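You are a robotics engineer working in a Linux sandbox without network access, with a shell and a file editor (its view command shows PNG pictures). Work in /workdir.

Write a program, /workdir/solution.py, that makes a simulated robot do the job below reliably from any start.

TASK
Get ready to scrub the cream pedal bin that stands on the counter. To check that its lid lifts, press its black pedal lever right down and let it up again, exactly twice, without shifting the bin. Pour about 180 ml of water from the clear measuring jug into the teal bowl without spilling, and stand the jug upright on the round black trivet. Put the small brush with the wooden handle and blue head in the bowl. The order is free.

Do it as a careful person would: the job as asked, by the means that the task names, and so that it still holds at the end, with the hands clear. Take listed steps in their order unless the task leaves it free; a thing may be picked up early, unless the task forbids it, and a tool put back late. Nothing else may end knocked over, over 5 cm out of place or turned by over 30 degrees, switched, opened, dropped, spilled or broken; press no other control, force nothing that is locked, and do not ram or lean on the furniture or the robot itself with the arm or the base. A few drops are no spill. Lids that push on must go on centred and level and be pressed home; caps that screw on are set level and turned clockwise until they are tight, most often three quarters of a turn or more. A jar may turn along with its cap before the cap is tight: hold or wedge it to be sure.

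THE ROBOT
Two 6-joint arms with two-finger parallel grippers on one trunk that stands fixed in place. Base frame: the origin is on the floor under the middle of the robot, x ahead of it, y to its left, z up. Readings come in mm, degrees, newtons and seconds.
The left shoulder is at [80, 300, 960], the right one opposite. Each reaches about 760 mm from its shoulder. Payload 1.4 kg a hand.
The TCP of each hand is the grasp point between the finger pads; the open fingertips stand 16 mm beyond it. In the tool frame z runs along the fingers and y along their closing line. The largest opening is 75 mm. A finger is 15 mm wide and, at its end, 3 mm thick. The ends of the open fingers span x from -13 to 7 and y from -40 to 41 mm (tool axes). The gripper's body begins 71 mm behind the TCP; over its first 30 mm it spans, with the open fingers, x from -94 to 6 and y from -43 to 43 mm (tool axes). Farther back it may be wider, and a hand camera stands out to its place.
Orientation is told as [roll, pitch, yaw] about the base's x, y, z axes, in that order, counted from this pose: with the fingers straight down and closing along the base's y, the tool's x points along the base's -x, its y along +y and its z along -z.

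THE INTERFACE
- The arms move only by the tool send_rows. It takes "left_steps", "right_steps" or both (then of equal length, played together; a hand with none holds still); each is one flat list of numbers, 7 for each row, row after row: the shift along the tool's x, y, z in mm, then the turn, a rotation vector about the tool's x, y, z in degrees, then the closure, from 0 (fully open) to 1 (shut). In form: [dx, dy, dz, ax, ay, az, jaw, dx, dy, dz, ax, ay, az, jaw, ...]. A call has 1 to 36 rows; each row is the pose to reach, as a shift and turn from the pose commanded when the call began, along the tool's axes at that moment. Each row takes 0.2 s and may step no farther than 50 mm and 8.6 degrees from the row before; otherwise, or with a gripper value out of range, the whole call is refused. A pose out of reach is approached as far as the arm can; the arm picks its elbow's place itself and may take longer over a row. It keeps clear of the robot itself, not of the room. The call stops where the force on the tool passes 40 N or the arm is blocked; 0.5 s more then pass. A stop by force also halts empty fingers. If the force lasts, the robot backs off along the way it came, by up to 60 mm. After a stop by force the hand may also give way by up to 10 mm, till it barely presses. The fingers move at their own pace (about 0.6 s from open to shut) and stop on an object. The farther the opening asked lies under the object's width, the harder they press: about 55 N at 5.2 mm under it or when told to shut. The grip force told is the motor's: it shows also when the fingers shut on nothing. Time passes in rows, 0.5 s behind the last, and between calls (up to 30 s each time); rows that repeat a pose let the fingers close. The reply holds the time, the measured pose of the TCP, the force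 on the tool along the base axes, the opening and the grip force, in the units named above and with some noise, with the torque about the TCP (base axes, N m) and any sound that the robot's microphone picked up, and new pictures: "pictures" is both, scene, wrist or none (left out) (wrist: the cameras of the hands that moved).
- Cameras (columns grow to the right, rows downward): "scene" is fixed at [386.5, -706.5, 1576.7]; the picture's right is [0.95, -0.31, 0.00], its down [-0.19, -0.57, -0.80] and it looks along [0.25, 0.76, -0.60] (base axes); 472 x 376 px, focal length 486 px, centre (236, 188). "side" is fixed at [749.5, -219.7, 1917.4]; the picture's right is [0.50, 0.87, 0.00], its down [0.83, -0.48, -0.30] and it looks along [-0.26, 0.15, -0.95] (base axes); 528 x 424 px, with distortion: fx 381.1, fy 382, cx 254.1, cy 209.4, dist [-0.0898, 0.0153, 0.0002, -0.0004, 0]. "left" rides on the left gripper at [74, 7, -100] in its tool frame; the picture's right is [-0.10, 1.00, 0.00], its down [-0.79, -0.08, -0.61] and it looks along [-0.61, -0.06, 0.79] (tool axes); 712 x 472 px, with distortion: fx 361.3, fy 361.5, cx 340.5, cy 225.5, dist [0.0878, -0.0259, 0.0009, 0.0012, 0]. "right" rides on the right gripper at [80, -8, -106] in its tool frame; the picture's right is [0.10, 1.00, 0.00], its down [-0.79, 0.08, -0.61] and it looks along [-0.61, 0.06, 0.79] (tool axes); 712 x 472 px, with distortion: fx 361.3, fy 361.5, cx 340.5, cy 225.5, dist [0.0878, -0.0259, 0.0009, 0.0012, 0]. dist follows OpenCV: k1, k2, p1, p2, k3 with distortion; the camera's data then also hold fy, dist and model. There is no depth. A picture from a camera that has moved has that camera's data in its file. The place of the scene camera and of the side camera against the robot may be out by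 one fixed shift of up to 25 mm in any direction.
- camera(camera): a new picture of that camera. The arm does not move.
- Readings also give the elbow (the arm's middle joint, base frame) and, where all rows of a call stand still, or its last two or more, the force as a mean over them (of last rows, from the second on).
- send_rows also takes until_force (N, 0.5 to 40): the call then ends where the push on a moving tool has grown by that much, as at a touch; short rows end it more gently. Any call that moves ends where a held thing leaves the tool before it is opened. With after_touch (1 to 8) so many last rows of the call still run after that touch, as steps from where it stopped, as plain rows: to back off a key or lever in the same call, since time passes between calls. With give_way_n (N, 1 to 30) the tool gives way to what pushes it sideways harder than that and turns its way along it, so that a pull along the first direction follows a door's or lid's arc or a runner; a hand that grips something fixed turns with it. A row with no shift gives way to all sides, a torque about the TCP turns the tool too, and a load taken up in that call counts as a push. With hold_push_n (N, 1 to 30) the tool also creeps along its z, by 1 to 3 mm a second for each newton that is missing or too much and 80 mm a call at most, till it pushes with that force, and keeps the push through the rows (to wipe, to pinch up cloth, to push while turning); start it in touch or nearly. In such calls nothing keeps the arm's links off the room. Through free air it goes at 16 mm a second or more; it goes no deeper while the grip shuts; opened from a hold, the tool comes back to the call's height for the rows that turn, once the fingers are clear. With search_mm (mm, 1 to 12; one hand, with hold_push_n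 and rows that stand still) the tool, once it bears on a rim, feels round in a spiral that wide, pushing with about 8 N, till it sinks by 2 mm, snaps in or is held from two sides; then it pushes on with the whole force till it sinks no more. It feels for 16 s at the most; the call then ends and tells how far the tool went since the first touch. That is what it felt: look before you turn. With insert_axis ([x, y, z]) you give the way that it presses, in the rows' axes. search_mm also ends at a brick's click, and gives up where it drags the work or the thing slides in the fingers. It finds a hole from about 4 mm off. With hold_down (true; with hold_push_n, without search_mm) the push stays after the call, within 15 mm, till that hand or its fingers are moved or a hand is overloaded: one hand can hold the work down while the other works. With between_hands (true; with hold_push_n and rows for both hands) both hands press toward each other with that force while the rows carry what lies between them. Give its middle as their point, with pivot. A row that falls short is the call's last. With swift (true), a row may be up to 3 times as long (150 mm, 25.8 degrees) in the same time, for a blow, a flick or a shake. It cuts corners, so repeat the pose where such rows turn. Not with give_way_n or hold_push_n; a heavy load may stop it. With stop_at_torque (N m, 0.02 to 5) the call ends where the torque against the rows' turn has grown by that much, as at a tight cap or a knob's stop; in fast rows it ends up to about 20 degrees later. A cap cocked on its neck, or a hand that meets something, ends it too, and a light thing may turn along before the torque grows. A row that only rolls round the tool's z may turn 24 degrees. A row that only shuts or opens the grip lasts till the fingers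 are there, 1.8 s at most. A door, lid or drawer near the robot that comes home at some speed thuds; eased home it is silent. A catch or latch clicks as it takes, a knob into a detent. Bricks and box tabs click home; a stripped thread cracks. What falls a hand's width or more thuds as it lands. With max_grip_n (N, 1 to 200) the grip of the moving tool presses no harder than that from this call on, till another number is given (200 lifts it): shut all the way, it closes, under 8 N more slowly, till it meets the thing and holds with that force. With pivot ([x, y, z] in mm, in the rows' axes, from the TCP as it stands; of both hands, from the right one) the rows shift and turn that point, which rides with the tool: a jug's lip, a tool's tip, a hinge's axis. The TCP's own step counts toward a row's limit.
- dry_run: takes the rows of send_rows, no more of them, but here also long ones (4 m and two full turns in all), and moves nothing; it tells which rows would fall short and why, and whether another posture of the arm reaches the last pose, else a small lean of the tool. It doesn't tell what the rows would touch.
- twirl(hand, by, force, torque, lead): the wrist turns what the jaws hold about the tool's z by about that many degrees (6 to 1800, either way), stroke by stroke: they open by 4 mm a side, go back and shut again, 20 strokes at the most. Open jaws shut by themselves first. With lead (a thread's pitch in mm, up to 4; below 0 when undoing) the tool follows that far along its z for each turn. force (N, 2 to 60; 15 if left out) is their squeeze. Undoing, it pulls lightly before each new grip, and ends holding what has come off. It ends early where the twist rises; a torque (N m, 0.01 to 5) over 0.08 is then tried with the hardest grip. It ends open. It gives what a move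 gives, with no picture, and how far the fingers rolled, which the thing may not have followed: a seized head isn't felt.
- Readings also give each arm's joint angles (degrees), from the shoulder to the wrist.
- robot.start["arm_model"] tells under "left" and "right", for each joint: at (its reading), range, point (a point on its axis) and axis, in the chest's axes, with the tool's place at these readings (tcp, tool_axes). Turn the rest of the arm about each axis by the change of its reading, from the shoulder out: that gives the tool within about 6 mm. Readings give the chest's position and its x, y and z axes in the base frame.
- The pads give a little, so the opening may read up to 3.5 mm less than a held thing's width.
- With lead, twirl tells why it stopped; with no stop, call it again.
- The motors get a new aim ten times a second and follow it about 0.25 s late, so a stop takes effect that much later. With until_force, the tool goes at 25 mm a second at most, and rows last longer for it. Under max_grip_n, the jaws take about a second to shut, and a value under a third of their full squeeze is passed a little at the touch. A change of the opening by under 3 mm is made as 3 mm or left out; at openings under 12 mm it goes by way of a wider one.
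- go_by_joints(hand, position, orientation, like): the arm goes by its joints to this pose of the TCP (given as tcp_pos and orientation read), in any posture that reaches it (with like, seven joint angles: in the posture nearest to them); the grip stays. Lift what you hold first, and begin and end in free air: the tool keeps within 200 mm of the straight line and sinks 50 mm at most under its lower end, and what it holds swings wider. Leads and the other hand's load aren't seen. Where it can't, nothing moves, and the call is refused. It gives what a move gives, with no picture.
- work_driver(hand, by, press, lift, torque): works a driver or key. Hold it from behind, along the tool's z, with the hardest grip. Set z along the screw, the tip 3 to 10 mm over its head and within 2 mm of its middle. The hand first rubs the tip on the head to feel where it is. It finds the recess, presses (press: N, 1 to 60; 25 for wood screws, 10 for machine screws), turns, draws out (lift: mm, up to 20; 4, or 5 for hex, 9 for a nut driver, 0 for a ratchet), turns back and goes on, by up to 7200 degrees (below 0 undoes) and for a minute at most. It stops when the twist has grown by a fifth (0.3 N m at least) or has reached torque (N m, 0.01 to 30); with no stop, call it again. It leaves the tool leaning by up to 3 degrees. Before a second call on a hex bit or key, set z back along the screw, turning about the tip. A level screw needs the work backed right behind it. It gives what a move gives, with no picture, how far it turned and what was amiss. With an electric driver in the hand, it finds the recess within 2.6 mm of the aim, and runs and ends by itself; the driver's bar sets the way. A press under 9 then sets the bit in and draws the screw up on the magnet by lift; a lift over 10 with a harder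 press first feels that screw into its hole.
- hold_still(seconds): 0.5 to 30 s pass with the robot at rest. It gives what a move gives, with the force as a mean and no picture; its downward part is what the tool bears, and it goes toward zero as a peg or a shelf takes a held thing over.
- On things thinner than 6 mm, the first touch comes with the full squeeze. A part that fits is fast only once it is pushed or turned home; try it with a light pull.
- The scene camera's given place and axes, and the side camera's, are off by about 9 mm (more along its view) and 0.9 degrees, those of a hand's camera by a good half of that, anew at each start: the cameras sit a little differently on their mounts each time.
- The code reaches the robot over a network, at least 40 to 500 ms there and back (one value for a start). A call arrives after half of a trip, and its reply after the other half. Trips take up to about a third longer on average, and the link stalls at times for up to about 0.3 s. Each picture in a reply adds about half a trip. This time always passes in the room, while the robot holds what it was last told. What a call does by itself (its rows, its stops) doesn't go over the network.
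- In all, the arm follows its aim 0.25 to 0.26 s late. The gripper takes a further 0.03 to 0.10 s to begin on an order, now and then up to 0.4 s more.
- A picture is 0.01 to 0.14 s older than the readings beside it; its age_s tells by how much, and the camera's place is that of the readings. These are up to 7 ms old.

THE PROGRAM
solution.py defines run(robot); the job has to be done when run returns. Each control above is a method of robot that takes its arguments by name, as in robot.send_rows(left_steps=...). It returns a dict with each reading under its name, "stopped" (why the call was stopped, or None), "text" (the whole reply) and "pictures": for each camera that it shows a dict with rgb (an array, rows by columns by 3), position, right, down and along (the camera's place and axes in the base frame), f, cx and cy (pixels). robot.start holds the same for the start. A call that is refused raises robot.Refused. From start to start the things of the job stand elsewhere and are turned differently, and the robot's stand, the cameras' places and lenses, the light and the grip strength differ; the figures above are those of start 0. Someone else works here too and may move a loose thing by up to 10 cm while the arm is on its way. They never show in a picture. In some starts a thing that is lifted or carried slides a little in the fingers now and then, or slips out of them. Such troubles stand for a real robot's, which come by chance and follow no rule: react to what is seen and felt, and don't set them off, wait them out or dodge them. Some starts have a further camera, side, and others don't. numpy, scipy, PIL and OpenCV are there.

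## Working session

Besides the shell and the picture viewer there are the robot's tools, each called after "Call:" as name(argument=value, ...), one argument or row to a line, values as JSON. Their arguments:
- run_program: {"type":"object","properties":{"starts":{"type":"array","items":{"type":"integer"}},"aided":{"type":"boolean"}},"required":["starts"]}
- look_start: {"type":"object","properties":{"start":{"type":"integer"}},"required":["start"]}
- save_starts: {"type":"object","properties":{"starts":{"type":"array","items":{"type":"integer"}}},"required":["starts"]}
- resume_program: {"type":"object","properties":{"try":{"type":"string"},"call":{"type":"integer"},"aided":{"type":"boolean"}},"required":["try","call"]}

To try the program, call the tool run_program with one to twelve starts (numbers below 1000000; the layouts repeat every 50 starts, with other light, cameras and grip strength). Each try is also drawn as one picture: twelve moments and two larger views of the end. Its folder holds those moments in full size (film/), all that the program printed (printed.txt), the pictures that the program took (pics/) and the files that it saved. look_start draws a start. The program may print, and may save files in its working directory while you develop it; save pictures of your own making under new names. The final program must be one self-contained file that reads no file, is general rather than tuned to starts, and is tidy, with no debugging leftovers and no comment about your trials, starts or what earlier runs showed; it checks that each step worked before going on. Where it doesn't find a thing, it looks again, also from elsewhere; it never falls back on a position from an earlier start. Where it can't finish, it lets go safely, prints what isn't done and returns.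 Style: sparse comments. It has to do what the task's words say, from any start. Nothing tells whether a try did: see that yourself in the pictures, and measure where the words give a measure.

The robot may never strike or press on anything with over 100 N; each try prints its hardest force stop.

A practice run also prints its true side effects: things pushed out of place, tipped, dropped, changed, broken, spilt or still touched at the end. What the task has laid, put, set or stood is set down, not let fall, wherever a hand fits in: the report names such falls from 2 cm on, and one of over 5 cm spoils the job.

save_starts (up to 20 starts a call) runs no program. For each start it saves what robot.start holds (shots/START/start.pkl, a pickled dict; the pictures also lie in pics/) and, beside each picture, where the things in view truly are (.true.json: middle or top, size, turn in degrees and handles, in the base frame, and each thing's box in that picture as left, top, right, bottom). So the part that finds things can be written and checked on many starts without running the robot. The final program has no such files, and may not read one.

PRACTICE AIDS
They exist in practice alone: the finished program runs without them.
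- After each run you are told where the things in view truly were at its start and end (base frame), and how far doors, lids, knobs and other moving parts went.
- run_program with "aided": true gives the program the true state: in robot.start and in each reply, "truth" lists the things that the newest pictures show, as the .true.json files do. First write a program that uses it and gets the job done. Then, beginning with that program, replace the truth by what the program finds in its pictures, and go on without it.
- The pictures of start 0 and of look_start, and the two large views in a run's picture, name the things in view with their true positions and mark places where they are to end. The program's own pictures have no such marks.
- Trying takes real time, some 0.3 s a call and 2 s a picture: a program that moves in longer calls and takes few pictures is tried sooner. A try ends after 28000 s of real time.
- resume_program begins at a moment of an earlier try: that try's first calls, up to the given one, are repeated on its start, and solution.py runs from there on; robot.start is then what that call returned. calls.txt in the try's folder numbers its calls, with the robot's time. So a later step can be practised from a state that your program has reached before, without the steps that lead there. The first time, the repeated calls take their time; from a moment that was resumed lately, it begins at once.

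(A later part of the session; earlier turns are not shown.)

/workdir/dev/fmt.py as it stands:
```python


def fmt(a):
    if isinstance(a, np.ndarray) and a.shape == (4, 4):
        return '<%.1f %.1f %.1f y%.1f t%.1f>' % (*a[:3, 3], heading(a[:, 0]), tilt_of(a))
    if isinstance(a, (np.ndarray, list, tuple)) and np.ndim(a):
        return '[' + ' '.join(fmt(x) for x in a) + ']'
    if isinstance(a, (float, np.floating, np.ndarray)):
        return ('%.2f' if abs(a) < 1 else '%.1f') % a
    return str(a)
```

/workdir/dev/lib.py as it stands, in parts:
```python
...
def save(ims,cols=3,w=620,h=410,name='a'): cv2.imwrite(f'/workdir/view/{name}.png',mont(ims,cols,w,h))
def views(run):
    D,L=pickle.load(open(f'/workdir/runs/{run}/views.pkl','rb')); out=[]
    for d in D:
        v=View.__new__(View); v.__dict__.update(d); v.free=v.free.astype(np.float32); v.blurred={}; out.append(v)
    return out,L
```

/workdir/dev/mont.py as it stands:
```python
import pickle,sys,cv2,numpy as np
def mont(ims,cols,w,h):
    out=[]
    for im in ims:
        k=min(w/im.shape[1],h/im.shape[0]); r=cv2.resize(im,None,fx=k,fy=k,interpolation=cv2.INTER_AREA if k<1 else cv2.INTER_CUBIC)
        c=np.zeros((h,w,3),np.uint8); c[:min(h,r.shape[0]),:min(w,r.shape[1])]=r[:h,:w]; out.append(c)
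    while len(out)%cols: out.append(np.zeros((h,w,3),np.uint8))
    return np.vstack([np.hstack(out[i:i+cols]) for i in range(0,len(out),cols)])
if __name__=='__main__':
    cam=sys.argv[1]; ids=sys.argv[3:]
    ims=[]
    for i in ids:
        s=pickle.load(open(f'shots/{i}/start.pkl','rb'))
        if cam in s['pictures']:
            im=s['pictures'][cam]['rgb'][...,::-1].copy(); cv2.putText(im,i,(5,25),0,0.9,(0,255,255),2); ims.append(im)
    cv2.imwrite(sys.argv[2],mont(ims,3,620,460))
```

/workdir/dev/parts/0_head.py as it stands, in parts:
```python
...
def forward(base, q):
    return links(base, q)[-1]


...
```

```bash
cd /workdir; grep -v -e relocate -e route runs/010_start2/notes.txt | cut -c1-190 | head -75
```

```text
0/-1 STEP any of the job 
24/9 calibrate [-0.80 -0.21 -0.01 -2.1 -0.07 0.96 -4.0 -1.2 1.2] [-0.13 0.12 0.08 2.1 -1.9 -0.45 4.0 1.2 -0.01] 1581 918 
24/9 survey bin <624.8 241.0 915.1 y-0.6 t0.0> 0.37 TRUE<620 250 1087 y-90 t0>
24/9 survey bowl <531.8 23.0 915.4 y-0.0 t0.0> 0.38 TRUE<530 30 949 y-90 t0>
24/9 survey trivet <439.1 -265.2 915.0 y1.9 t0.0> 0.28 TRUE<441 -260 924 y-177 t0>
24/9 survey brush <525.0 -55.1 915.7 y-0.9 t0.7> 0.35 TRUE<524 -48 916 y0 t0>
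24/9 survey jug <629.1 -157.5 914.9 y91.1 t0.0> 0.29 TRUE<630 -148 915 y90 t0>
24/9 STEP pressing the pedal twice 
24/9 look_at bin left 1.0 -10.0 28.0 1.1 17.0 
26/10 look_at bin right 1.0 50.0 21.0 1.1 6.0 
28/11 find bin <624.8 241.1 915.2 y-0.4 t0.0> 0.38 [0.42 0.31 0.47 0.33] TRUE<620 250 1087 y-90 t0>
33/12 confirm bin <627.5 240.8 914.8 y-0.7 t0.0> 0.38 3.3 [0.36 0.31 0.50 0.34] TRUE<620 250 1087 y-90 t0>
33/12 approach bin <625.2 241.1 915.3 y-0.4 t0.0> TRUE<620 250 1087 y-90 t0>
35/13 confirm bin <627.3 240.7 915.7 y-0.7 t0.0> 0.40 2.7 [0.44 0.25 0.60 0.33] TRUE<620 250 1087 y-90 t0>
35/13 approach bin <625.6 241.0 915.5 y-0.5 t0.0> TRUE<620 250 1087 y-90 t0>
39/13 bear 2 -0.65 [1.4 0.57 -0.15] [0.00] 
41/13 bear 4 -0.87 [1.8 0.54 -0.73] [0.00] 
43/13 bear 6 -1.2 [1.9 0.66 -1.2] [0.00] 
45/13 bear 8 -1.2 [3.2 0.12 -2.0] [0.00] 
47/13 bear 10 -0.76 [2.2 0.01 -3.2] [0.00] 
49/13 bear 12 -0.73 [2.8 0.11 -4.1] [0.00] 
50/13 STOPPED stopped in row 2 (left hand): the arm was blocked (hand on something outside); the commanded pose is now the measured one 
50/13 TROUBLE the left arm stopped: stopped in row 2 (left hand): the arm was blocked (hand on something outside); the commanded pose is now the measured one 
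53/13 STEP pressing the pedal twice 
53/13 look_at bin right 1.0 50.0 21.0 1.1 6.0 
54/14 look_at bin left 1.0 -20.0 28.0 0.90 17.0 
56/15 find bin <625.4 240.8 914.9 y-0.5 t0.0> 0.37 [0.40 0.30 0.47 0.33] TRUE<620 250 1087 y-90 t0>
60/16 confirm bin <626.8 240.7 915.0 y-0.7 t0.0> 0.38 1.6 [0.38 0.32 0.49 0.34] TRUE<620 250 1087 y-90 t0>
60/16 approach bin <625.6 240.8 915.0 y-0.6 t0.0> TRUE<620 250 1087 y-90 t0>
63/17 confirm bin <627.0 240.5 915.7 y-0.8 t0.0> 0.41 1.8 [0.44 0.29 0.59 0.32] TRUE<620 250 1087 y-90 t0>
63/17 approach bin <626.0 240.6 915.3 y-0.7 t0.0> TRUE<620 250 1087 y-90 t0>
67/17 bear 2 -0.80 [-0.80 0.18 0.00] [0.00] 
69/17 bear 4 -1.1 [-0.38 0.05 -0.47] [0.00] 
71/17 bear 6 -1.4 [-0.39 -0.43 -0.98] [0.00] 
73/17 bear 8 -1.3 [0.38 -0.28 -1.9] [0.00] 
75/17 bear 10 -1.2 [-0.67 0.05 -2.8] [0.00] 
76/17 STOPPED stopped in row 2 (left hand): the arm was blocked (hand on something outside); the commanded pose is now the measured one 
76/17 TROUBLE the left arm stopped: stopped in row 2 (left hand): the arm was blocked (hand on something outside); the commanded pose is now the measured one 
79/17 STEP pressing the pedal twice 
79/17 look_at bin right 1.0 50.0 21.0 1.1 6.0 
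80/18 look_at bin left 1.0 -20.0 28.0 0.90 17.0 
82/19 find bin <625.3 240.9 915.1 y-0.5 t0.0> 0.37 [0.38 0.29 0.47 0.33] TRUE<620 250 1087 y-90 t0>
89/20 confirm bin <627.0 240.7 914.9 y-0.7 t0.0> 0.38 2.0 [0.36 0.32 0.49 0.34] TRUE<620 250 1087 y-90 t0>
89/20 approach bin <625.5 240.9 915.1 y-0.5 t0.0> TRUE<620 250 1087 y-90 t0>
92/21 confirm bin <626.9 240.6 915.6 y-0.8 t0.0> 0.41 2.0 [0.45 0.29 0.57 0.33] TRUE<620 250 1087 y-90 t0>
92/21 approach bin <626.0 240.6 915.3 y-0.7 t0.0> TRUE<620 250 1087 y-90 t0>
96/21 bear 2 -0.96 [-0.87 0.53 0.16] [0.00] 
98/21 bear 4 -1.2 [-0.87 1.0 -0.36] [0.00] 
100/21 bear 6 -1.5 [-1.2 0.20 -0.89] [0.00] 
102/21 bear 8 -1.8 [-0.34 0.70 -1.4] [0.00] 
104/21 bear 10 -1.3 [-0.85 0.70 -2.7] [0.00] 
106/21 bear 12 -1.1 [-0.72 1.1 -3.7] [0.00] 
107/21 STOPPED stopped in row 2 (left hand): the arm was blocked (hand on something outside); the commanded pose is now the measured one 
107/21 TROUBLE the left arm stopped: stopped in row 2 (left hand): the arm was blocked (hand on something outside); the commanded pose is now the measured one 
110/21 STEP pressing the pedal twice 
110/21 look_at bin right 1.0 50.0 21.0 1.1 6.0 
111/22 look_at bin left 1.0 -20.0 28.0 0.90 17.0 
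113/23 find bin <589.4 228.4 915.1 y-56.6 t0.0> 0.22 [0.23 0.18 0.17 0.30] TRUE<620 250 1087 y-90 t0>
113/23 look_at bin left 1.0 -40.0 21.0 1.1 17.0 
115/24 look_at bin right 1.0 30.0 14.0 1.1 17.0 
117/25 find bin <625.1 241.2 915.3 y-0.4 t0.0> 0.37 [0.36 0.33 0.45 0.33] TRUE<620 250 1087 y-90 t0>
117/25 look_at bin right 1.0 80.0 21.0 1.1 17.0 
119/26 look_at bin left 1.0 -20.0 21.0 1.4 17.0 
121/27 find bin <625.4 241.3 915.5 y-0.6 t0.0> 0.35 [0.38 0.29 0.42 0.31] TRUE<620 250 1087 y-90 t0>
131/28 confirm bin <626.7 240.8 915.1 y-0.6 t0.0> 0.38 1.5 [0.36 0.32 0.50 0.34] TRUE<620 250 1087 y-90 t0>
131/28 approach bin <625.4 241.2 915.6 y-0.6 t0.0> TRUE<620 250 1087 y-90 t0>
135/29 confirm bin <626.6 240.6 915.7 y-0.8 t0.0> 0.41 1.7 [0.45 0.28 0.57 0.33] TRUE<620 250 1087 y-90 t0>
135/29 approach bin <626.0 240.6 915.4 y-0.8 t0.0> TRUE<620 250 1087 y-90 t0>
146/29 bear 2 -0.73 [-0.42 0.05 -0.07] [0.00] 
148/29 bear 4 -1.0 [-0.74 -0.21 -0.60] [0.00] 
150/29 bear 6 -1.2 [-0.93 0.21 -1.2] [0.00] 
152/29 bear 8 -1.5 [-1.0 1.5 -1.7] [0.00] 
154/29 bear 10 -1.1 [-2.2 1.0 -2.9] [0.00] 
155/29 STOPPED stopped in row 2 (left hand): the arm was blocked (hand on something outside); the commanded pose is now the measured one 
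155/29 TROUBLE the left arm stopped: stopped in row 2 (left hand): the arm was blocked (hand on something outside); the commanded pose is now the measured one 
```

View /workdir/runs/010_start2/film.png

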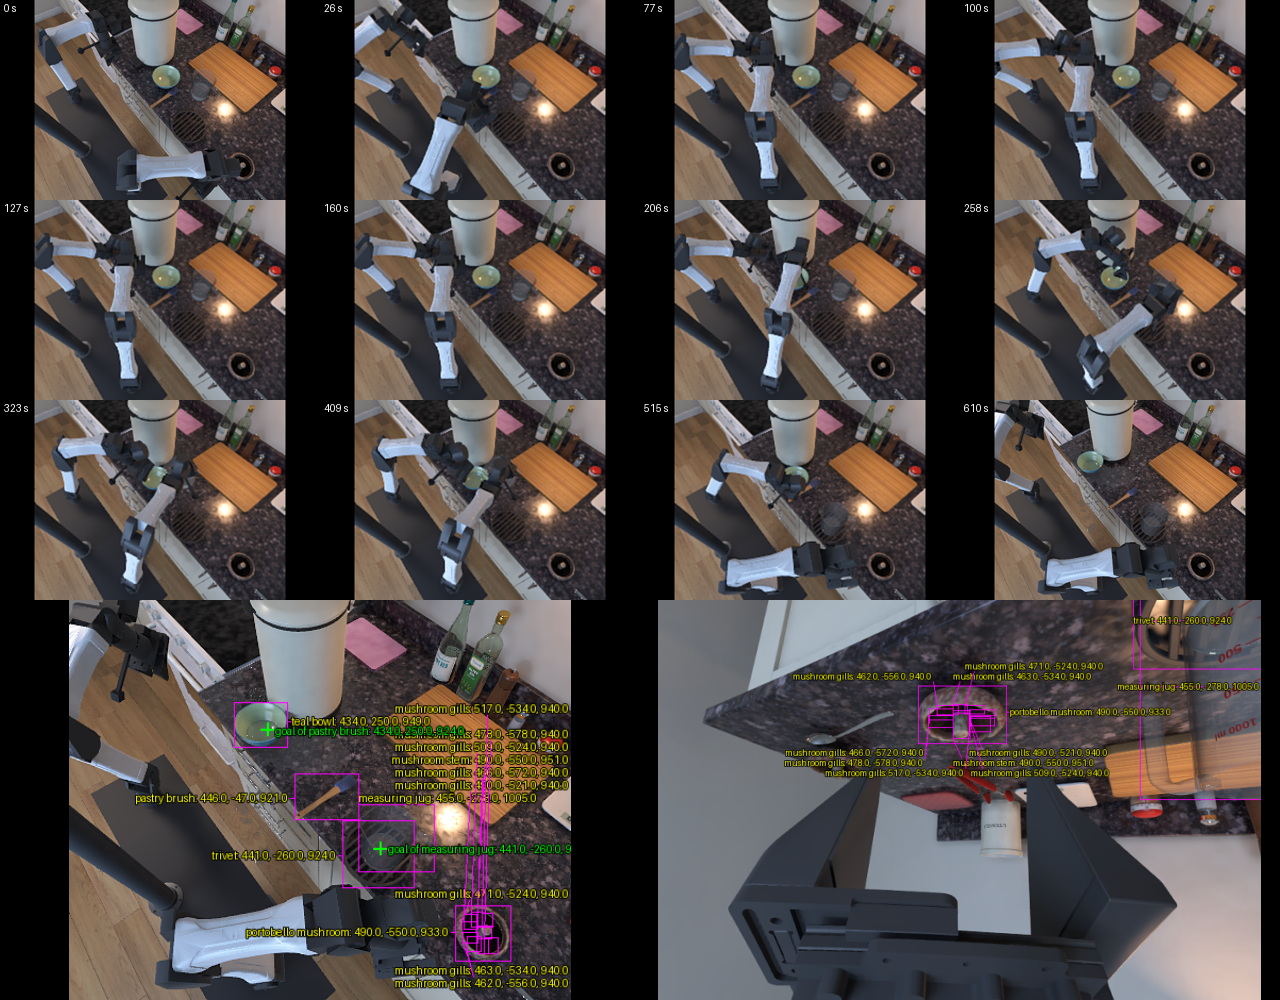

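```bash
cd /workdir; grep -v -e relocate -e route runs/010_start2/notes.txt | cut -c1-170 | tail -n +76 | head -90
```

```text
158/29 STEP pouring 180 ml into the bowl 
158/29 look_at bowl right 1.0 50.0 35.0 1.1 17.0 
160/30 look_at bowl right 1.0 0.00 28.0 1.1 17.0 
162/31 find bowl <477.8 59.4 914.4 y-0.0 t0.0> 0.36 [0.41 0.48 0.21 0.32] TRUE<475 65 949 y-90 t0>
162/31 look_at bowl left 1.0 -50.0 35.0 1.4 17.0 
164/32 look_at bowl right 1.0 40.0 35.0 1.7 17.0 
166/33 find bowl <477.6 58.8 915.1 y-0.0 t0.0> 0.33 [0.38 0.39 0.24 0.32] TRUE<475 65 949 y-90 t0>
166/33 look_at jug right 1.0 30.0 21.0 1.1 17.0 
168/34 look_at jug left 1.0 -50.0 21.0 1.4 17.0 
170/35 find jug <627.6 -159.7 915.6 y84.2 t0.0> 0.25 [0.26 0.16 0.47 0.11] TRUE<630 -148 915 y90 t0>
170/35 water jug 269.6 38.8 0.28 
170/35 take_jug [-120.8 -26.0 -130.9 21.3] 
174/36 confirm jug <636.3 -156.8 915.8 y87.4 t0.0> 0.22 14.3 [0.34 0.23 0.00 0.32] TRUE<630 -148 915 y90 t0>
174/36 TROUBLE the jug is no longer where it was 
177/36 STEP pouring 180 ml into the bowl 
177/36 look_at bowl left 1.0 -50.0 35.0 1.1 17.0 
179/37 look_at bowl left 1.0 0.00 35.0 1.1 17.0 
181/38 find bowl <476.9 58.3 915.6 y0.0 t0.0> 0.38 [0.43 0.51 0.24 0.33] TRUE<475 65 949 y-90 t0>
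181/38 look_at jug right 1.0 10.0 21.0 1.1 6.0 
183/39 look_at jug right 1.0 40.0 21.0 1.1 6.0 
185/40 find jug <629.5 -157.2 914.2 y88.2 t0.0> 0.31 [0.34 0.16 0.59 0.16] TRUE<630 -148 915 y90 t0>
185/40 take_jug [-119.5 -26.0 -130.6 19.9] 
189/41 confirm jug <633.0 -156.4 914.5 y88.0 t0.0> 0.21 3.7 [0.32 0.19 0.00 0.31] TRUE<630 -148 915 y90 t0>
189/41 approach jug <629.8 -157.2 914.0 y88.1 t0.0> TRUE<630 -148 915 y90 t0>
192/42 confirm jug <631.5 -156.6 914.2 y86.4 t0.0> 0.35 3.3 [0.35 0.23 0.46 0.37] TRUE<630 -148 915 y90 t0>
192/42 approach jug <630.3 -157.3 914.3 y86.9 t0.0> TRUE<630 -148 915 y90 t0>
197/43 confirm jug <632.1 -156.7 913.7 y87.9 t0.0> 0.26 3.6 [0.27 0.14 0.30 0.34] TRUE<630 -148 915 y90 t0>
198/43 gripped 9.7 <-95.3 9.1 80.8 y87.9 t112.2> 
201/44 hold jug <623.1 -162.2 941.7 y87.3 t3.2> 0.26 [-1.5 1.0 3.3] [0.53 -2.7 -2.9] [0.40 0.12 0.36 0.18] 9.7 TRUE<616 -152 942 y90 t2>
201/44 pour <-0.0 -0.0 0.0 y130.0 t0.0> 23.6 
201/44 look_at bowl left 1.0 0.00 35.0 1.1 17.0 
202/45 confirm bowl <478.8 58.3 914.1 y-0.0 t0.0> 0.41 2.4 [0.46 0.59 0.26 0.35] TRUE<475 65 949 y-90 t0>
204/46 hold jug <582.2 -74.6 953.4 y130.9 t2.7> 0.23 [-1.8 1.7 -4.5] [-0.05 -1.1 -2.7] [0.29 0.12 0.33 0.19] 9.7 TRUE<582 -69 955 y133 t3>
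207/46 look_at bowl left 1.0 0.00 35.0 1.1 17.0 
208/47 confirm bowl <478.6 58.3 914.2 y-0.0 t0.0> 0.41 2.2 [0.46 0.58 0.26 0.35] TRUE<475 65 949 y-90 t0>
209/48 hold jug <594.2 -78.3 990.7 y129.4 t41.7> 0.22 [-3.1 -0.36 2.3] [0.24 2.1 0.81] [0.20 0.14 0.35 0.20] 9.7 TRUE<573 -49 1053 y-48 t40>
212/48 tilt 70.2 <587.0 -75.7 1016.3 y134.8 t70.1> <590.1 -74.6 1026.7 y130.0 t70.2> 
216/50 confirm bowl <478.8 58.2 914.0 y-0.0 t0.0> 0.41 0.30 [0.45 0.58 0.27 0.35] TRUE<475 65 949 y-90 t0>
216/50 water bowl 88.1 23.6 0.50 
216/50 poured 88.1 181.5 2.2 
217/51 hold jug <598.8 -79.0 999.1 y131.6 t42.6> 0.24 [0.11 -0.60 2.0] [-2.6 0.84 -0.63] [0.27 0.15 0.28 0.27] 9.5 TRUE<574 -47 1062 y-49 t41>
220/51 tilt 74.9 <590.3 -83.3 1028.4 y134.0 t74.7> <588.4 -72.5 1036.4 y130.0 t74.9> 
224/53 confirm bowl <478.8 58.3 913.9 y-0.0 t0.0> 0.41 0.34 [0.45 0.58 0.26 0.35] TRUE<475 65 949 y-90 t0>
224/53 water bowl 137.6 28.7 0.55 
224/53 poured 137.6 132.0 3.0 
225/54 hold jug <596.4 -80.9 993.8 y130.5 t42.4> 0.27 [1.3 -0.54 0.68] [-1.1 2.1 -0.07] [0.26 0.22 0.31 0.30] 9.5 TRUE<574 -46 1058 y-52 t41>
228/54 tilt 77.2 <592.8 -86.4 1035.5 y130.6 t77.2> <587.2 -71.2 1041.3 y130.0 t77.2> 
232/56 confirm bowl <478.8 58.4 914.0 y-0.0 t0.0> 0.42 0.31 [0.45 0.59 0.27 0.35] TRUE<475 65 949 y-90 t0>
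232/56 water bowl 165.0 31.2 0.55 
232/56 poured 165.0 104.7 3.0 
233/57 hold jug <600.9 -78.0 992.0 y129.0 t42.9> 0.27 [0.30 -0.13 0.82] [0.10 -0.69 0.12] [0.21 0.23 0.35 0.31] 9.5 TRUE<574 -45 1056 y-53 t42>
236/57 tilt 78.6 <592.7 -86.7 1038.8 y130.8 t78.6> <586.5 -70.3 1044.1 y130.0 t78.6> 
240/59 confirm bowl <478.9 58.4 913.9 y-0.0 t0.0> 0.42 0.38 [0.46 0.59 0.27 0.35] TRUE<475 65 949 y-90 t0>
240/59 water bowl 181.0 32.6 0.55 
240/59 poured 181.0 88.6 2.9 
241/59 STEP standing the jug on the trivet 
241/59 look_at trivet left 1.0 -60.0 28.0 1.1 17.0 
243/60 look_at trivet left 1.0 -80.0 28.0 1.4 17.0 
245/61 find trivet <438.6 -264.5 915.0 y174.9 t0.0> 0.30 [0.25 0.33 0.31] TRUE<441 -260 924 y-177 t0>
245/61 look_at trivet left 1.0 -50.0 28.0 1.7 17.0 
247/62 look_at trivet left 1.0 -30.0 14.0 1.4 6.0 
249/63 find trivet <439.3 -266.7 915.0 y179.5 t0.0> 0.30 [0.24 0.35 0.32] TRUE<441 -260 924 y-177 t0>
249/63 stand <0.0 0.0 933.0 y130.0 t0.0> 49.9 
251/64 hold jug <446.0 -260.8 957.6 y129.3 t2.1> 0.27 [1.3 0.20 3.9] [-0.21 -2.1 2.1] [0.36 0.19 0.30 0.23] 9.5 TRUE<444 -262 948 y129 t1>
253/64 look_at trivet left 0.57 -40.0 21.0 1.1 17.0 
255/65 confirm trivet <441.6 -269.2 915.0 y-180.0 t0.0> 0.26 4.1 [0.18 0.28 0.30] TRUE<441 -260 924 y-177 t0>
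256/66 hold jug <438.5 -269.8 957.5 y131.8 t0.7> 0.25 [-0.14 -0.65 -1.3] [-1.3 -0.45 -1.3] [0.34 0.14 0.27 0.24] 9.5 TRUE<439 -265 949 y130 t2>
260/66 put jug <441.6 -269.2 933.0 y130.0 t0.0> <445.4 -268.0 939.9 y130.2 t1.4> TRUE<445 -265 933 y128 t0>
264/67 look_at jug left 1.0 -60.0 14.0 1.1 6.0 
266/68 look_at jug right 0.96 40.0 21.0 1.1 17.0 
268/69 find jug <445.0 -271.4 933.9 y129.2 t0.0> 0.29 [0.24 0.18 0.58 0.15] TRUE<445 -265 933 y128 t0>
268/69 water jug 58.4 10.3 0.31 
268/69 left in jug 58.4 88.6 
268/69 STEP putting the brush in the bowl 
268/69 look_at bowl left 1.0 -20.0 35.0 0.90 17.0 
270/70 look_at bowl right 1.0 60.0 35.0 1.4 17.0 
272/71 find bowl <477.5 58.5 915.5 y0.0 t0.0> 0.38 [0.41 0.53 0.25 0.32] TRUE<475 65 949 y-90 t0>
272/71 look_at brush right 1.0 60.0 42.0 1.1 17.0 
274/72 look_at brush right 1.0 10.0 42.0 1.4 17.0 
276/73 find brush <525.8 -55.0 915.3 y-0.9 t0.0> 0.38 [0.45 0.43 0.32 0.34] TRUE<524 -48 916 y0 t0>
276/73 take_brush left 23.2 [-135.0 0.00 35.0] 
282/74 confirm brush <525.4 -57.4 915.4 y-1.7 t1.0> 0.37 2.9 [0.33 0.52 0.27 0.35] TRUE<524 -48 916 y0 t0>
282/74 approach brush <525.5 -53.0 915.7 y-0.3 t1.0> TRUE<524 -48 916 y0 t0>
286/75 confirm brush <530.6 -52.8 914.8 y-0.1 t2.2> 0.35 6.8 [0.33 0.56 0.19 0.35] TRUE<524 -48 916 y0 t0>
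286/75 approach brush <526.9 -52.4 915.4 y-0.0 t1.5> TRUE<524 -48 916 y0 t0>
296/76 confirm brush <530.4 -57.2 913.4 y-1.4 t1.8> 0.34 6.6 [0.29 0.53 0.18 0.35] TRUE<524 -48 916 y0 t0>
297/76 gripped 16.3 <-141.4 2.0 19.8 y179.9 t145.2> 
298/76 lift 14.0 
299/77 hold brush <535.8 -43.1 972.7 y0.6 t1.1> 0.35 [-0.24 0.19 3.7] [1.1 0.26 0.14] [0.41 0.54 0.11 0.34] 16.1 TRUE<535 -38 972 y1 t2>
299/77 lay -30 32.9 
```

```bash
cd /workdir; awk -F/ '$1>=276' runs/010_start2/notes.txt | cut -c1-200 | head -32; grep relocate runs/010_start2/notes.txt | cut -c1-120 | sed -n '1,60p' | awk 'NR%3==0'
```

```text
276/73 relocate right [-0.16 -0.03 0.06 0.03 0.06 -0.03] 426 259 0.16 [0.35 -0.59 -0.01] 
276/73 find brush <525.8 -55.0 915.3 y-0.9 t0.0> 0.38 [0.45 0.43 0.32 0.34] TRUE<524 -48 916 y0 t0>
276/73 take_brush left 23.2 [-135.0 0.00 35.0] 
276/73 route right 2 [38.7 136.5] 
277/73 route left 0 [61.8 48.5] 
282/74 relocate left [0.22 0.01 0.08 0.03 -0.03 -0.09] 271 120 0.19 [1.1 0.70 -0.32] 
282/74 confirm brush <525.4 -57.4 915.4 y-1.7 t1.0> 0.37 2.9 [0.33 0.52 0.27 0.35] TRUE<524 -48 916 y0 t0>
282/74 approach brush <525.5 -53.0 915.7 y-0.3 t1.0> TRUE<524 -48 916 y0 t0>
286/75 relocate left [-0.22 -0.12 0.16 0.02 0.10 -0.04] 162 52 0.24 [-1.6 -0.21 0.02] 
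286/75 confirm brush <530.6 -52.8 914.8 y-0.1 t2.2> 0.35 6.8 [0.33 0.56 0.19 0.35] TRUE<524 -48 916 y0 t0>
286/75 approach brush <526.9 -52.4 915.4 y-0.0 t1.5> TRUE<524 -48 916 y0 t0>
296/76 confirm brush <530.4 -57.2 913.4 y-1.4 t1.8> 0.34 6.6 [0.29 0.53 0.18 0.35] TRUE<524 -48 916 y0 t0>
297/76 gripped 16.3 <-141.4 2.0 19.8 y179.9 t145.2> 
298/76 lift 14.0 
299/77 hold brush <535.8 -43.1 972.7 y0.6 t1.1> 0.35 [-0.24 0.19 3.7] [1.1 0.26 0.14] [0.41 0.54 0.11 0.34] 16.1 TRUE<535 -38 972 y1 t2>
299/77 lay -30 32.9 
299/77 route left 0 [24.9 28.5] 
301/78 hold brush <494.6 22.0 1009.8 y-32.8 t2.7> 0.35 [-0.45 -0.21 1.0] [-0.34 0.00 -0.06] [0.40 0.53 0.12 0.34] 16.1 TRUE<489 26 1010 y-33 t2>
309/79 relocate left [-0.21 -0.06 -0.11 -0.18 -0.54 -0.01] 190 138 0.31 [-0.09 -1.6 0.59] 
309/79 confirm bowl <479.4 81.6 917.1 y-0.0 t0.0> 0.10 23.3 [0.07 0.06 0.05 0.23] TRUE<465 123 960 y-100 t22>
309/79 TROUBLE the bowl is no longer where it was 
311/79 STEP putting the brush in the bowl 
311/79 look_at bowl right 0.93 80.0 21.0 1.4 17.0 
311/79 route right 15 [136.5 44.1] 
313/80 relocate right [-0.06 -0.04 0.03 0.08 -0.23 -0.21] 107 93 0.14 [0.36 -0.98 0.26] 
313/80 look_at bowl right 0.93 50.0 28.0 1.7 17.0 
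313/80 route right 0 [44.1 67.6] 
315/81 relocate right [-0.08 -0.01 0.34 -0.26 0.13 -0.20] 600 422 0.17 [0.80 -0.00 -1.2] 
315/81 find bowl <462.5 132.6 917.6 y0.0 t0.0> 0.19 [0.02 0.33 0.24 0.18] TRUE<464 123 960 y-99 t23>
315/81 lay -40 36.2 
315/81 route left 0 [26.4 26.4] 
317/82 hold brush <459.5 53.9 1064.6 y-51.0 t11.6> 0.34 [-0.18 -0.50 0.82] [0.88 -1.3 1.7] [0.42 0.49 0.17 0.28] 16.3 TRUE<456 62 1042 y-50 t10>
33/12 relocate left [-0.16 -0.28 0.07 0.25 -0.01 0.03] 126 62 0.24 [-1.4 -0.28 0.47] 
56/15 relocate left [0.05 0.22 -0.03 -0.31 -0.03 -0.01] 374 297 0.16 [1.6 0.19 -0.67] 
80/18 relocate right [-0.06 0.06 -0.03 -0.03 -0.04 -0.09] 267 196 0.16 [0.67 -0.18 -0.24] 
92/21 relocate left [-0.00 -0.29 0.14 0.14 0.04 0.03] 376 251 0.19 [-1.1 0.30 0.50] 
115/24 relocate left [0.21 -0.02 0.05 0.20 -0.20 0.02] 108 31 0.26 [-1.2 -0.05 -0.29] 
121/27 relocate left [0.28 0.36 -0.10 -0.37 -0.25 0.10] 485 349 0.19 [1.8 1.7 -0.19] 
160/30 relocate right [0.27 -0.04 -0.05 -0.05 -0.01 0.38] 282 161 0.16 [-1.3 2.0 0.32] 
166/33 relocate right [0.22 0.15 0.07 -0.18 -0.09 0.09] 600 523 0.14 [0.25 1.5 -0.79] 
174/36 relocate: few 38 
183/39 relocate right [-0.45 -0.24 -0.10 0.23 0.44 -0.24] 277 165 0.39 [-0.32 -2.9 1.8] 
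192/42 relocate right [0.17 -0.09 -0.08 0.15 0.02 -0.06] 195 8 0.19 [-0.21 0.95 0.79] 
216/50 relocate left [-0.04 0.05 -0.06 0.03 0.01 -0.03] 568 349 0.15 [-0.06 -0.28 -0.04] 
240/59 relocate left [-0.12 0.04 -0.04 0.05 0.05 -0.04] 573 329 0.14 [-0.45 -0.44 -0.06] 
247/62 relocate left [-0.22 0.15 -0.01 -0.08 0.13 -0.17] 404 318 0.20 [-0.62 -1.3 -0.56] 
266/68 relocate left [0.13 -0.12 0.00 -0.03 -0.04 0.10] 365 251 0.16 [0.80 0.74 0.83] 
272/71 relocate right [0.14 0.13 0.00 -0.25 -0.51 -0.07] 551 304 0.11 [1.0 0.66 -0.37] 
282/74 relocate left [0.22 0.01 0.08 0.03 -0.03 -0.09] 271 120 0.19 [1.1 0.70 -0.32] 
313/80 relocate right [-0.06 -0.04 0.03 0.08 -0.23 -0.21] 107 93 0.14 [0.36 -0.98 0.26] 
330/84 relocate right [0.13 -0.06 0.05 0.11 -0.07 -0.13] 113 18 0.31 [-0.65 0.02 0.14] 
338/87 relocate right [0.08 0.01 0.05 0.01 -0.09 -0.09] 136 2 0.36 [-0.17 0.14 -0.24] 
```

```bash
cd /workdir/dev; cat > lg.py <<'E'
from lib import *
V,L=views(sys.argv[1]); a,b=map(int,sys.argv[2:4])
for i in range(a-1,b):
    n,k,r=L[i]
    if 'aim' in k:
        h=k['hand']; print(i+1,h[0],'t%.0f'%r['t'],'aim',fmt(k['aim']),'lag',fmt(k['aim']-k['q']),'trim',fmt(k['trim']),'d',fmt((forward(k['base'],k['q'])-forward(k['base'],k['aim']))[:3,3]),r['stopped'] or '')
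    else: print(i+1,n,k,*[(x['name'],x['centre']) for x in r.get('truth',[]) if x['name'] in sys.argv[4:]])
E
python lg.py 010_start2 298 310 'teal bowl' | cut -c1-200; python - <<'E'
import sys; sys.path.insert(0,'/workdir/dev')
from lib import *
V,L=views('010_start2')
last=None
for i,(n,k,r) in enumerate(L):
    c=[x['centre'] for x in r.get('truth',[]) if x['name']=='teal bowl']
    if c and c!=last and i<312: print(i+1,n,k.get('hand'),c, r.get('left_tcp_pos'), r.get('right_tcp_pos')); last=c
print(L[302][2]['text'])
save([V[k].rgb[::-1,::-1,::-1].copy() for k in (77,78,79,80)],2,620,410)
E
```

```text
298 l t515 aim [-52.8 33.5 43.0 79.4 28.2 -46.6] lag [-1.3 -1.9 -1.0 0.40 0.04 0.07] trim [1.1 1.7 0.36 -1.7 1.7 0.34] d [7.6 7.4 -20.1] 
299 camera {'camera': 'left'} ('teal bowl', [475.0, 65.0, 949.0])
300 l t519 aim [-30.1 -1.7 85.6 60.9 1.2 -0.25] lag [0.63 -1.5 0.80 1.2 3.8 -0.35] trim [0.45 0.71 0.15 -0.71 0.70 0.14] d [0.47 -17.4 -1.9] 
301 camera {'camera': 'left'} ('teal bowl', [467.0, 121.0, 958.0])
302 l t520 aim [-30.1 -1.7 85.6 60.9 1.2 -0.25] lag [0.31 -0.47 0.55 0.54 3.7 -0.78] trim [0.98 -0.50 0.76 0.01 2.5 0.14] d [-2.3 -12.6 1.6] 
303 l t521 aim [-30.1 -1.7 85.6 60.9 1.2 -0.25] lag [0.19 -0.35 0.29 0.80 3.8 -0.47] trim [1.2 -0.87 1.2 0.44 2.5 -0.32] d [-2.3 -12.6 1.2] 
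304 l t522 aim [-30.1 -1.7 85.6 60.9 1.2 -0.25] lag [0.08 -0.05 -0.16 1.1 4.1 -0.48] trim [1.4 -1.2 1.4 1.1 2.5 -0.69] d [-2.7 -12.2 0.94] 
305 l t524 aim [-30.1 -1.7 85.6 60.9 1.2 -0.25] lag [-0.02 -0.06 -0.12 1.0 4.2 -0.31] trim [1.4 -1.2 1.4 2.0 2.5 -1.1] d [-3.0 -12.1 0.93] 
306 l t524 aim [-30.1 -1.7 85.6 60.9 1.2 -0.25] lag [0.01 0.21 -0.35 1.0 4.3 0.04] trim [1.4 -1.2 1.4 2.5 2.5 -1.3] d [-4.3 -12.1 1.1] 
307 l t526 aim [-30.1 -1.7 85.6 60.9 1.2 -0.25] lag [0.01 0.15 -0.29 0.92 4.3 0.12] trim [1.4 -1.2 1.4 2.5 2.5 -1.3] d [-4.5 -12.2 1.0] 
308 l t527 aim [-30.1 -1.7 85.6 60.9 1.2 -0.25] lag [0.00 0.10 -0.09 0.67 4.5 0.04] trim [1.4 -1.2 1.4 2.5 2.5 -1.3] d [-4.8 -12.4 1.5] 
309 camera {'camera': 'left'} ('teal bowl', [465.0, 123.0, 960.0])
310 l t530 aim [-30.1 -1.7 85.6 60.9 1.2 -0.25] lag [0.07 0.11 0.05 0.66 5.0 0.06] trim [1.4 -1.2 1.4 2.5 2.5 -1.3] d [-5.4 -14.1 2.5] 
1 send_rows left [[530.0, 30.0, 949.0]] [287.7, 300.2, 1097.0] [237.9, -462.0, 1034.3]
118 send_rows right [[475.0, 65.0, 949.0]] [364.4, 452.5, 1072.7] [445.7, 67.9, 1081.2]
300 send_rows left [[467.0, 121.0, 958.0]] [375.9, 108.7, 1024.2] [278.2, -439.7, 1119.3]
302 send_rows left [[466.0, 123.0, 960.0]] [373.1, 113.4, 1027.7] [278.2, -439.7, 1119.3]
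304 send_rows left [[465.0, 123.0, 960.0]] [372.7, 113.8, 1027.0] [278.2, -439.7, 1119.2]
312 send_rows right [[464.0, 123.0, 960.0]] [370.0, 114.1, 1027.6] [405.9, -6.1, 1087.2]
t: 521.4
left_tcp_pos: [373.1, 113.4, 1027.3]
left_orientation: [-3.3, -34.2, -28.4]
left_ft_force: [2.9, -6.6, 1.5]
left_torque: [0.02, 0.03, -0.46]
left_width: 16.1
left_gripper_force: 54.2
left_joint angles: [29.4, -1.2, 0.0, 98.9, 48.0, 87.3, 0.8]
left_elbow: [72.9, 293.0, 1223.9]
right_tcp_pos: [278.2, -439.7, 1119.2]
right_orientation: [1.4, -37.7, -34.7]
right_ft_force: [0.3, -0.1, 1.9]
right_torque: [0.03, 0.03, -0.01]
right_width: 75.0
right_gripper_force: 0.0
right_joint angles: [-33.1, -20.0, 0.0, 93.3, 69.0, 89.6, 1.3]
right_elbow: [0.9, -262.1, 1208.1]
left joints allow a turn about the tool's z of: [120.0, -120.0]
chest position: [0.1, -0.2, 960.0]
chest axes: [[1.0, 0.0, 0.0], [0.0, 1.0, 0.0002], [0.0, -0.0002, 1.0]]
stops so far: 4
```

View /workdir/view/a.png

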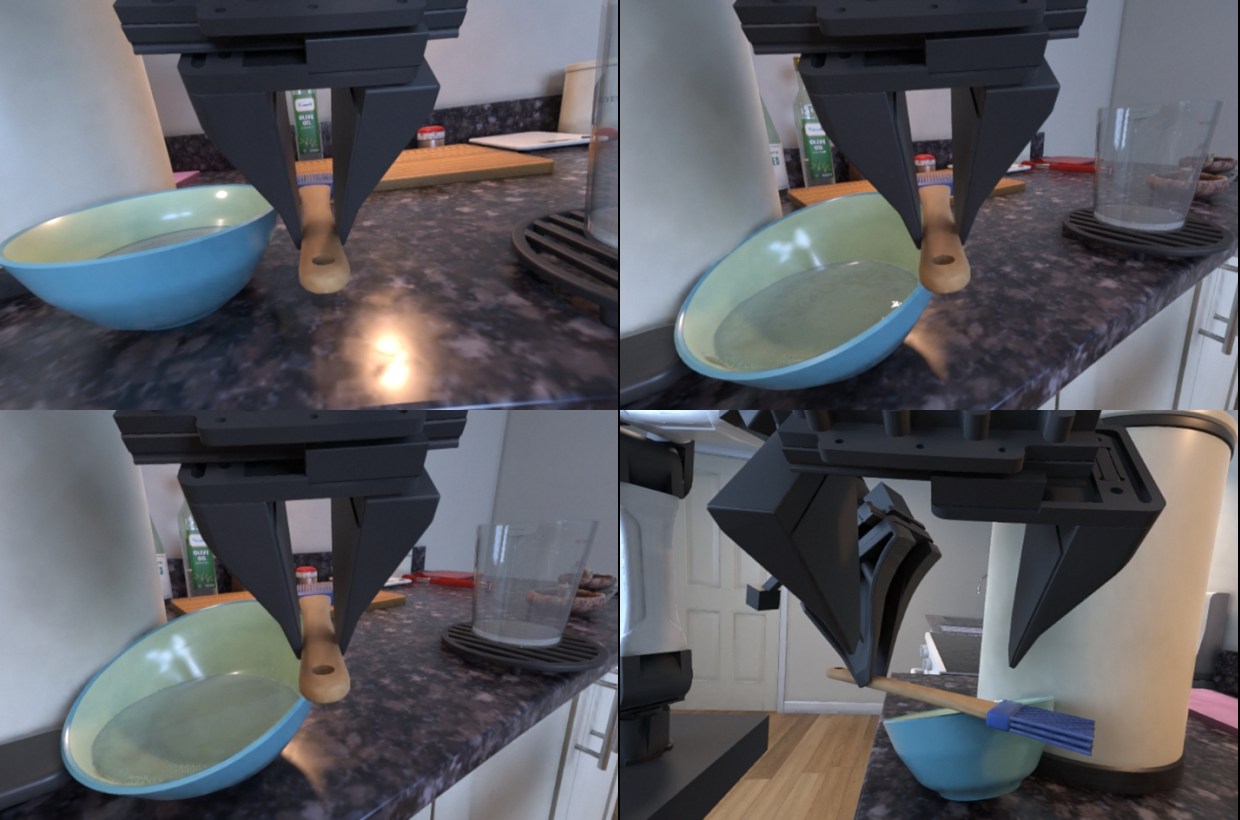

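```bash
cd /workdir/dev; python lg.py 010_start2 278 297 | cut -c1-200 | sed 's/aim \[[^]]*\]//' ; python lg.py 010_start2 186 228 | grep -v camera | sed 's/aim \[[^]]*\]//'; python lg.py 010_start2 136 156 | sed 's/aim \[[^]]*\]//' | cut -c1-140;  sed -n '46,51p' ../runs/010_start2/calls.txt | cut -c1-400
```

```text
278 l t488  lag [0.00 -0.41 0.29 -1.7 2.5 0.37] trim [-0.00 -0.00 -0.00 -0.00 0.00 -0.00] d [-8.6 -0.18 -5.2] 
279 l t489  lag [-0.00 -0.46 0.35 -1.8 2.4 0.47] trim [-0.00 -0.00 -0.00 -0.00 0.00 -0.00] d [-8.5 -0.18 -5.3] 
280 l t490  lag [0.01 -0.56 0.61 -0.75 0.47 0.33] trim [-0.00 -0.00 -0.00 -0.92 1.9 -0.00] d [-1.4 -0.70 -2.2] 
281 l t491  lag [-0.02 -0.60 0.67 -0.70 -0.13 0.37] trim [-0.00 -0.00 0.07 -1.5 2.3 0.24] d [0.29 0.19 -1.7] 
282 camera {'camera': 'left'}
283 l t493  lag [0.09 0.08 -0.72 -0.28 0.22 0.49] trim [-0.00 -0.00 0.06 -1.2 1.9 0.20] d [-3.4 2.0 -3.8] 
284 l t494  lag [0.04 -0.20 -0.37 -0.19 0.19 0.30] trim [0.07 0.07 0.06 -1.5 2.1 0.59] d [-2.0 1.1 -4.0] 
285 l t496  lag [0.01 -0.27 0.19 -0.16 -0.32 0.04] trim [0.10 0.07 -0.11 -1.6 2.2 0.83] d [0.67 0.45 -0.98] 
286 camera {'camera': 'left'}
287 l t499  lag [0.17 -0.19 0.10 -0.16 -0.49 -0.02] trim [0.10 0.07 -0.11 -1.6 2.2 0.83] d [-0.15 0.21 -0.72] 
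288 l t501  lag [0.49 0.47 0.43 -1.6 -0.39 -0.09] trim [0.09 0.06 -0.10 -1.5 2.0 0.75] d [-4.7 1.4 4.6] 
289 l t502  lag [0.39 0.56 0.24 -1.4 -0.15 -0.07] trim [0.48 0.44 0.24 -2.5 1.9 0.75] d [-4.5 1.4 4.3] 
290 l t503  lag [0.42 0.56 0.06 -1.1 -0.24 -0.08] trim [0.79 0.88 0.44 -2.5 1.8 0.75] d [-4.4 1.3 3.7] 
291 l t504  lag [0.32 0.57 0.03 -1.1 -0.06 -0.18] trim [1.1 1.3 0.49 -2.5 1.6 0.75] d [-4.1 1.4 3.5] 
292 l t505  lag [0.11 0.75 -0.23 -0.84 0.46 -0.18] trim [1.4 1.8 0.52 -2.5 1.5 0.75] d [-4.0 1.7 3.3] 
293 l t506  lag [0.12 0.54 0.11 -1.2 0.40 -0.06] trim [1.5 2.4 0.52 -2.5 1.7 0.67] d [-4.0 1.8 3.2] 
294 l t507  lag [0.04 0.56 0.10 -1.2 0.57 -0.15] trim [1.6 2.5 0.52 -2.5 2.0 0.62] d [-3.8 1.9 3.2] 
295 l t508  lag [0.07 0.45 0.30 -1.4 0.46 0.02] trim [1.6 2.5 0.52 -2.5 2.5 0.49] d [-3.8 1.9 3.2] 
296 camera {'camera': 'left'}
297 l t511  lag [0.00 0.34 0.33 -1.1 -0.00 0.10] trim [1.6 2.5 0.52 -2.5 2.5 0.49] d [-1.6 2.0 3.3] 
186 r t289  lag [-0.18 -0.77 0.55 -0.25 0.26 0.54] trim [0.00 -0.03 0.02 -0.01 0.00 0.04] d [2.0 0.64 -2.2] 
187 r t290  lag [-0.20 -0.77 0.54 -0.22 0.27 0.53] trim [0.00 -0.03 0.02 -0.01 0.00 0.04] d [2.0 0.74 -2.3] 
188 r t291  lag [-0.04 -0.13 -0.05 0.25 0.03 0.50] trim [0.00 -0.65 0.45 -0.18 0.02 0.47] d [0.53 -0.04 -0.44] 
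190 r t295  lag [-0.05 -0.10 0.01 -0.32 0.24 0.06] trim [0.00 -0.52 0.35 -0.15 0.02 0.37] d [-0.68 -0.39 -1.9] 
191 r t296  lag [-0.01 -0.06 0.36 -0.50 0.21 0.05] trim [-0.04 -0.52 0.35 -0.40 0.21 0.37] d [0.26 -0.49 0.47] 
193 r t299  lag [-0.08 -0.06 0.43 -0.05 0.16 0.10] trim [-0.04 -0.52 0.35 -0.40 0.21 0.37] d [1.5 0.37 2.7] 
194 r t302  lag [0.08 0.08 0.09 0.30 -0.16 0.35] trim [-0.03 -0.41 0.28 -0.32 0.16 0.30] d [1.0 -0.46 2.5] 
195 r t303  lag [-0.08 0.02 0.17 0.15 0.38 0.24] trim [-0.03 -0.35 0.28 -0.08 0.16 0.39] d [0.86 -0.37 2.1] 
196 r t304  lag [-0.03 0.01 0.14 -0.20 0.20 0.17] trim [-0.03 -0.33 0.28 0.04 0.27 0.58] d [-0.00 -0.38 0.52] 
198 r t306  lag [0.03 -0.03 0.17 -0.36 -0.14 -0.82] trim [-0.03 -0.33 0.28 0.04 0.27 0.58] d [-0.09 0.72 -0.20] 
199 r t309  lag [-0.06 -0.49 0.01 0.06 -0.24 -0.68] trim [-0.03 -0.32 0.27 0.04 0.26 0.56] d [0.51 1.8 -4.4] 
200 r t311  lag [-0.13 -0.98 -0.08 0.28 0.04 -0.53] trim [-0.03 -0.29 0.25 0.03 0.23 0.51] d [1.5 1.7 -8.4] 
203 r t316  lag [-0.03 -0.15 0.25 -0.70 0.25 0.34] trim [-0.02 -0.15 0.13 0.02 0.12 0.26] d [-0.46 -0.63 -1.9] 
205 r t318  lag [-0.11 -0.11 0.25 -0.72 0.09 0.50] trim [-0.01 -0.14 0.12 0.02 0.11 0.25] d [-1.0 0.50 -1.4] 
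206 r t322  lag [0.05 -1.5 1.0 -0.98 -0.33 0.41] trim [-0.01 -0.08 0.07 0.01 0.07 0.15] d [3.5 1.8 -9.2] 
207 r t323  lag [-0.07 -0.32 0.24 0.05 0.27 0.28] trim [0.03 -1.3 0.91 -0.78 -0.20 0.15] d [1.3 0.27 -0.74] 
210 r t327  lag [-0.14 -0.13 -0.24 0.08 0.05 0.41] trim [0.02 -0.95 0.68 -0.58 -0.15 0.11] d [-0.28 1.00 -2.6] 
211 r t334  lag [-0.03 -0.44 -0.24 -1.1 -0.18 0.05] trim [0.02 -0.79 0.57 -0.48 -0.12 0.09] d [-0.15 0.78 -10.0] 
212 r t339  lag [-0.08 -0.40 -0.37 -0.87 -0.09 0.07] trim [0.02 -0.79 0.57 -0.48 -0.12 0.09] d [-0.44 0.89 -9.9] 
214 r t343  lag [-0.22 0.28 0.06 1.9 0.33 0.33] trim [0.01 -0.53 0.38 -0.32 -0.08 0.06] d [2.1 1.9 10.6] 
215 r t346  lag [-0.25 0.30 0.03 2.0 0.44 0.32] trim [0.01 -0.53 0.38 -0.32 -0.08 0.06] d [2.1 1.9 10.8] 
218 r t350  lag [-0.09 -0.74 0.48 -0.63 -0.13 0.18] trim [0.01 -0.34 0.25 -0.21 -0.05 0.04] d [1.6 2.4 -5.2] 
219 r t356  lag [0.91 -0.62 0.39 -1.3 0.53 -0.17] trim [0.01 -0.30 0.21 -0.18 -0.05 0.03] d [5.4 -8.3 -7.5] 
220 r t361  lag [0.87 -0.61 0.36 -1.3 0.57 -0.17] trim [0.01 -0.30 0.21 -0.18 -0.05 0.03] d [5.2 -8.1 -7.6] 
222 r t365  lag [-0.26 0.10 -0.06 1.4 0.28 0.55] trim [0.00 -0.18 0.13 -0.11 -0.03 0.02] d [1.2 2.1 6.0] 
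223 r t368  lag [-0.24 0.08 -0.03 1.4 0.24 0.45] trim [0.00 -0.18 0.13 -0.11 -0.03 0.02] d [1.3 2.1 6.1] 
226 r t373  lag [0.20 -0.75 0.41 -0.14 0.07 0.35] trim [0.00 -0.11 0.08 -0.07 -0.02 0.01] d [3.2 -0.31 -3.8] 
227 r t377  lag [1.3 -0.76 0.27 -0.24 1.1 -0.09] trim [0.00 -0.10 0.07 -0.06 -0.02 0.01] d [8.3 -12.8 -5.6] 
228 r t382  lag [1.3 -0.76 0.26 -0.24 1.1 -0.09] trim [0.00 -0.10 0.07 -0.06 -0.02 0.01] d [8.1 -12.6 -5.6] 
136 l t211  lag [0.15 0.09 0.09 -0.77 -0.29 0.09] trim [0.02 -0.45 0.18 -2.4 0.03 0.00] d [-2.0 0.05 -0.95] 
137 l t212  lag [0.13 0.09 0.07 -0.75 -0.28 0.08] trim [0.09 -0.37 0.25 -2.5 -0.16 0.00] d [-2.0 0.15 -1.1] 
138 l t213  lag [-0.22 -0.13 0.05 -0.75 0.32 -0.17] trim [0.19 -0.30 0.31 -2.5 -0.38 0.00] d [-1.9 1.2 -2.8] 
139 l t214  lag [-0.10 -0.22 0.07 -0.69 0.22 -0.09] trim [0.19 -0.30 0.35 -2.5 -0.32 0.00] d [-1.7 0.46 -3.1] 
140 l t215  lag [-0.09 -0.13 -0.43 -0.17 0.20 -0.10] trim [0.19 -0.30 0.41 -2.5 -0.15 0.00] d [-2.3 0.57 -4.6] 
141 l t216  lag [-0.20 -0.06 -0.52 0.07 0.38 -0.14] trim [0.16 -0.30 0.41 -2.5 0.01 0.00] d [-1.9 0.78 -4.1] 
142 l t217  lag [-0.03 -0.13 -0.48 0.07 0.21 -0.15] trim [0.00 -0.30 0.34 -2.5 0.32 -0.00] d [-1.8 0.06 -4.2] 
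143 l t218  lag [0.04 -0.11 -0.46 0.11 -0.07 0.12] trim [-0.02 -0.30 -0.04 -2.5 0.49 -0.13] d [-1.6 0.15 -3.8] 
144 l t219  lag [0.04 0.29 -0.16 -0.19 -0.10 0.12] trim [-0.02 -0.30 -0.04 -2.4 0.48 -0.12] d [-1.4 0.15 0.27] 
145 l t220  lag [0.06 0.18 -0.45 0.51 -0.13 0.14] trim [-0.02 -0.30 -0.04 -2.4 0.48 -0.12] d [-0.48 -0.06 -0.47] 
146 l t221  lag [0.04 0.19 -0.44 0.49 -0.11 0.13] trim [-0.02 -0.30 -0.04 -2.4 0.48 -0.12] d [-0.48 0.05 -0.37] 
147 l t222  lag [0.19 0.16 -0.37 0.32 -0.36 0.12] trim [-0.02 -0.30 -0.04 -2.4 0.48 -0.12] d [-0.77 -0.26 -0.55] 
148 l t224  lag [0.19 0.16 -0.37 0.32 -0.36 0.12] trim [-0.02 -0.30 -0.04 -2.4 0.48 -0.12] d [-0.77 -0.26 -0.55] 
149 l t225  lag [0.18 0.22 -0.45 0.32 -0.43 0.18] trim [-0.02 -0.30 -0.04 -2.4 0.47 -0.12] d [-1.1 0.04 -0.63] 
150 l t226  lag [0.15 0.20 -0.43 0.33 -0.41 0.16] trim [-0.02 -0.30 -0.04 -2.4 0.47 -0.12] d [-0.96 0.14 -0.63] 
151 l t227  lag [-0.10 0.19 -0.26 -0.01 -0.18 0.04] trim [-0.02 -0.30 -0.04 -2.4 0.47 -0.12] d [-1.0 1.5 -0.54] 
152 l t228  lag [-0.10 0.19 -0.26 -0.01 -0.18 0.04] trim [-0.02 -0.30 -0.04 -2.4 0.47 -0.12] d [-1.0 1.5 -0.54] 
153 l t229  lag [0.02 0.22 -0.21 -0.40 -0.27 0.10] trim [-0.02 -0.29 -0.04 -2.4 0.47 -0.12] d [-2.1 0.96 -1.1] 
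154 l t230  lag [0.02 0.22 -0.21 -0.40 -0.27 0.10] trim [-0.02 -0.29 -0.04 -2.4 0.47 -0.12] d [-2.1 0.96 -1.1] 
155 l t231  lag [0.00 0.00 0.00 0.00 0.00 0.00] trim [-0.02 -0.29 -0.04 -2.4 0.47 -0.12] d [0.00 0.00 0.00] stopped in row 2 (left hand): th
156 l t233  lag [0.06 0.02 -0.06 -0.06 -0.04 0.05] trim [-0.02 -0.29 -0.04 -2.4 0.47 -0.12] d [-0.49 -0.30 -0.51] 
46 90.7 s send_rows
47 91.7 s send_rows
48 92.7 s send_rows
49 93.8 s send_rows
50 95.3 s send_rows
51 96.8 s send_rows
```

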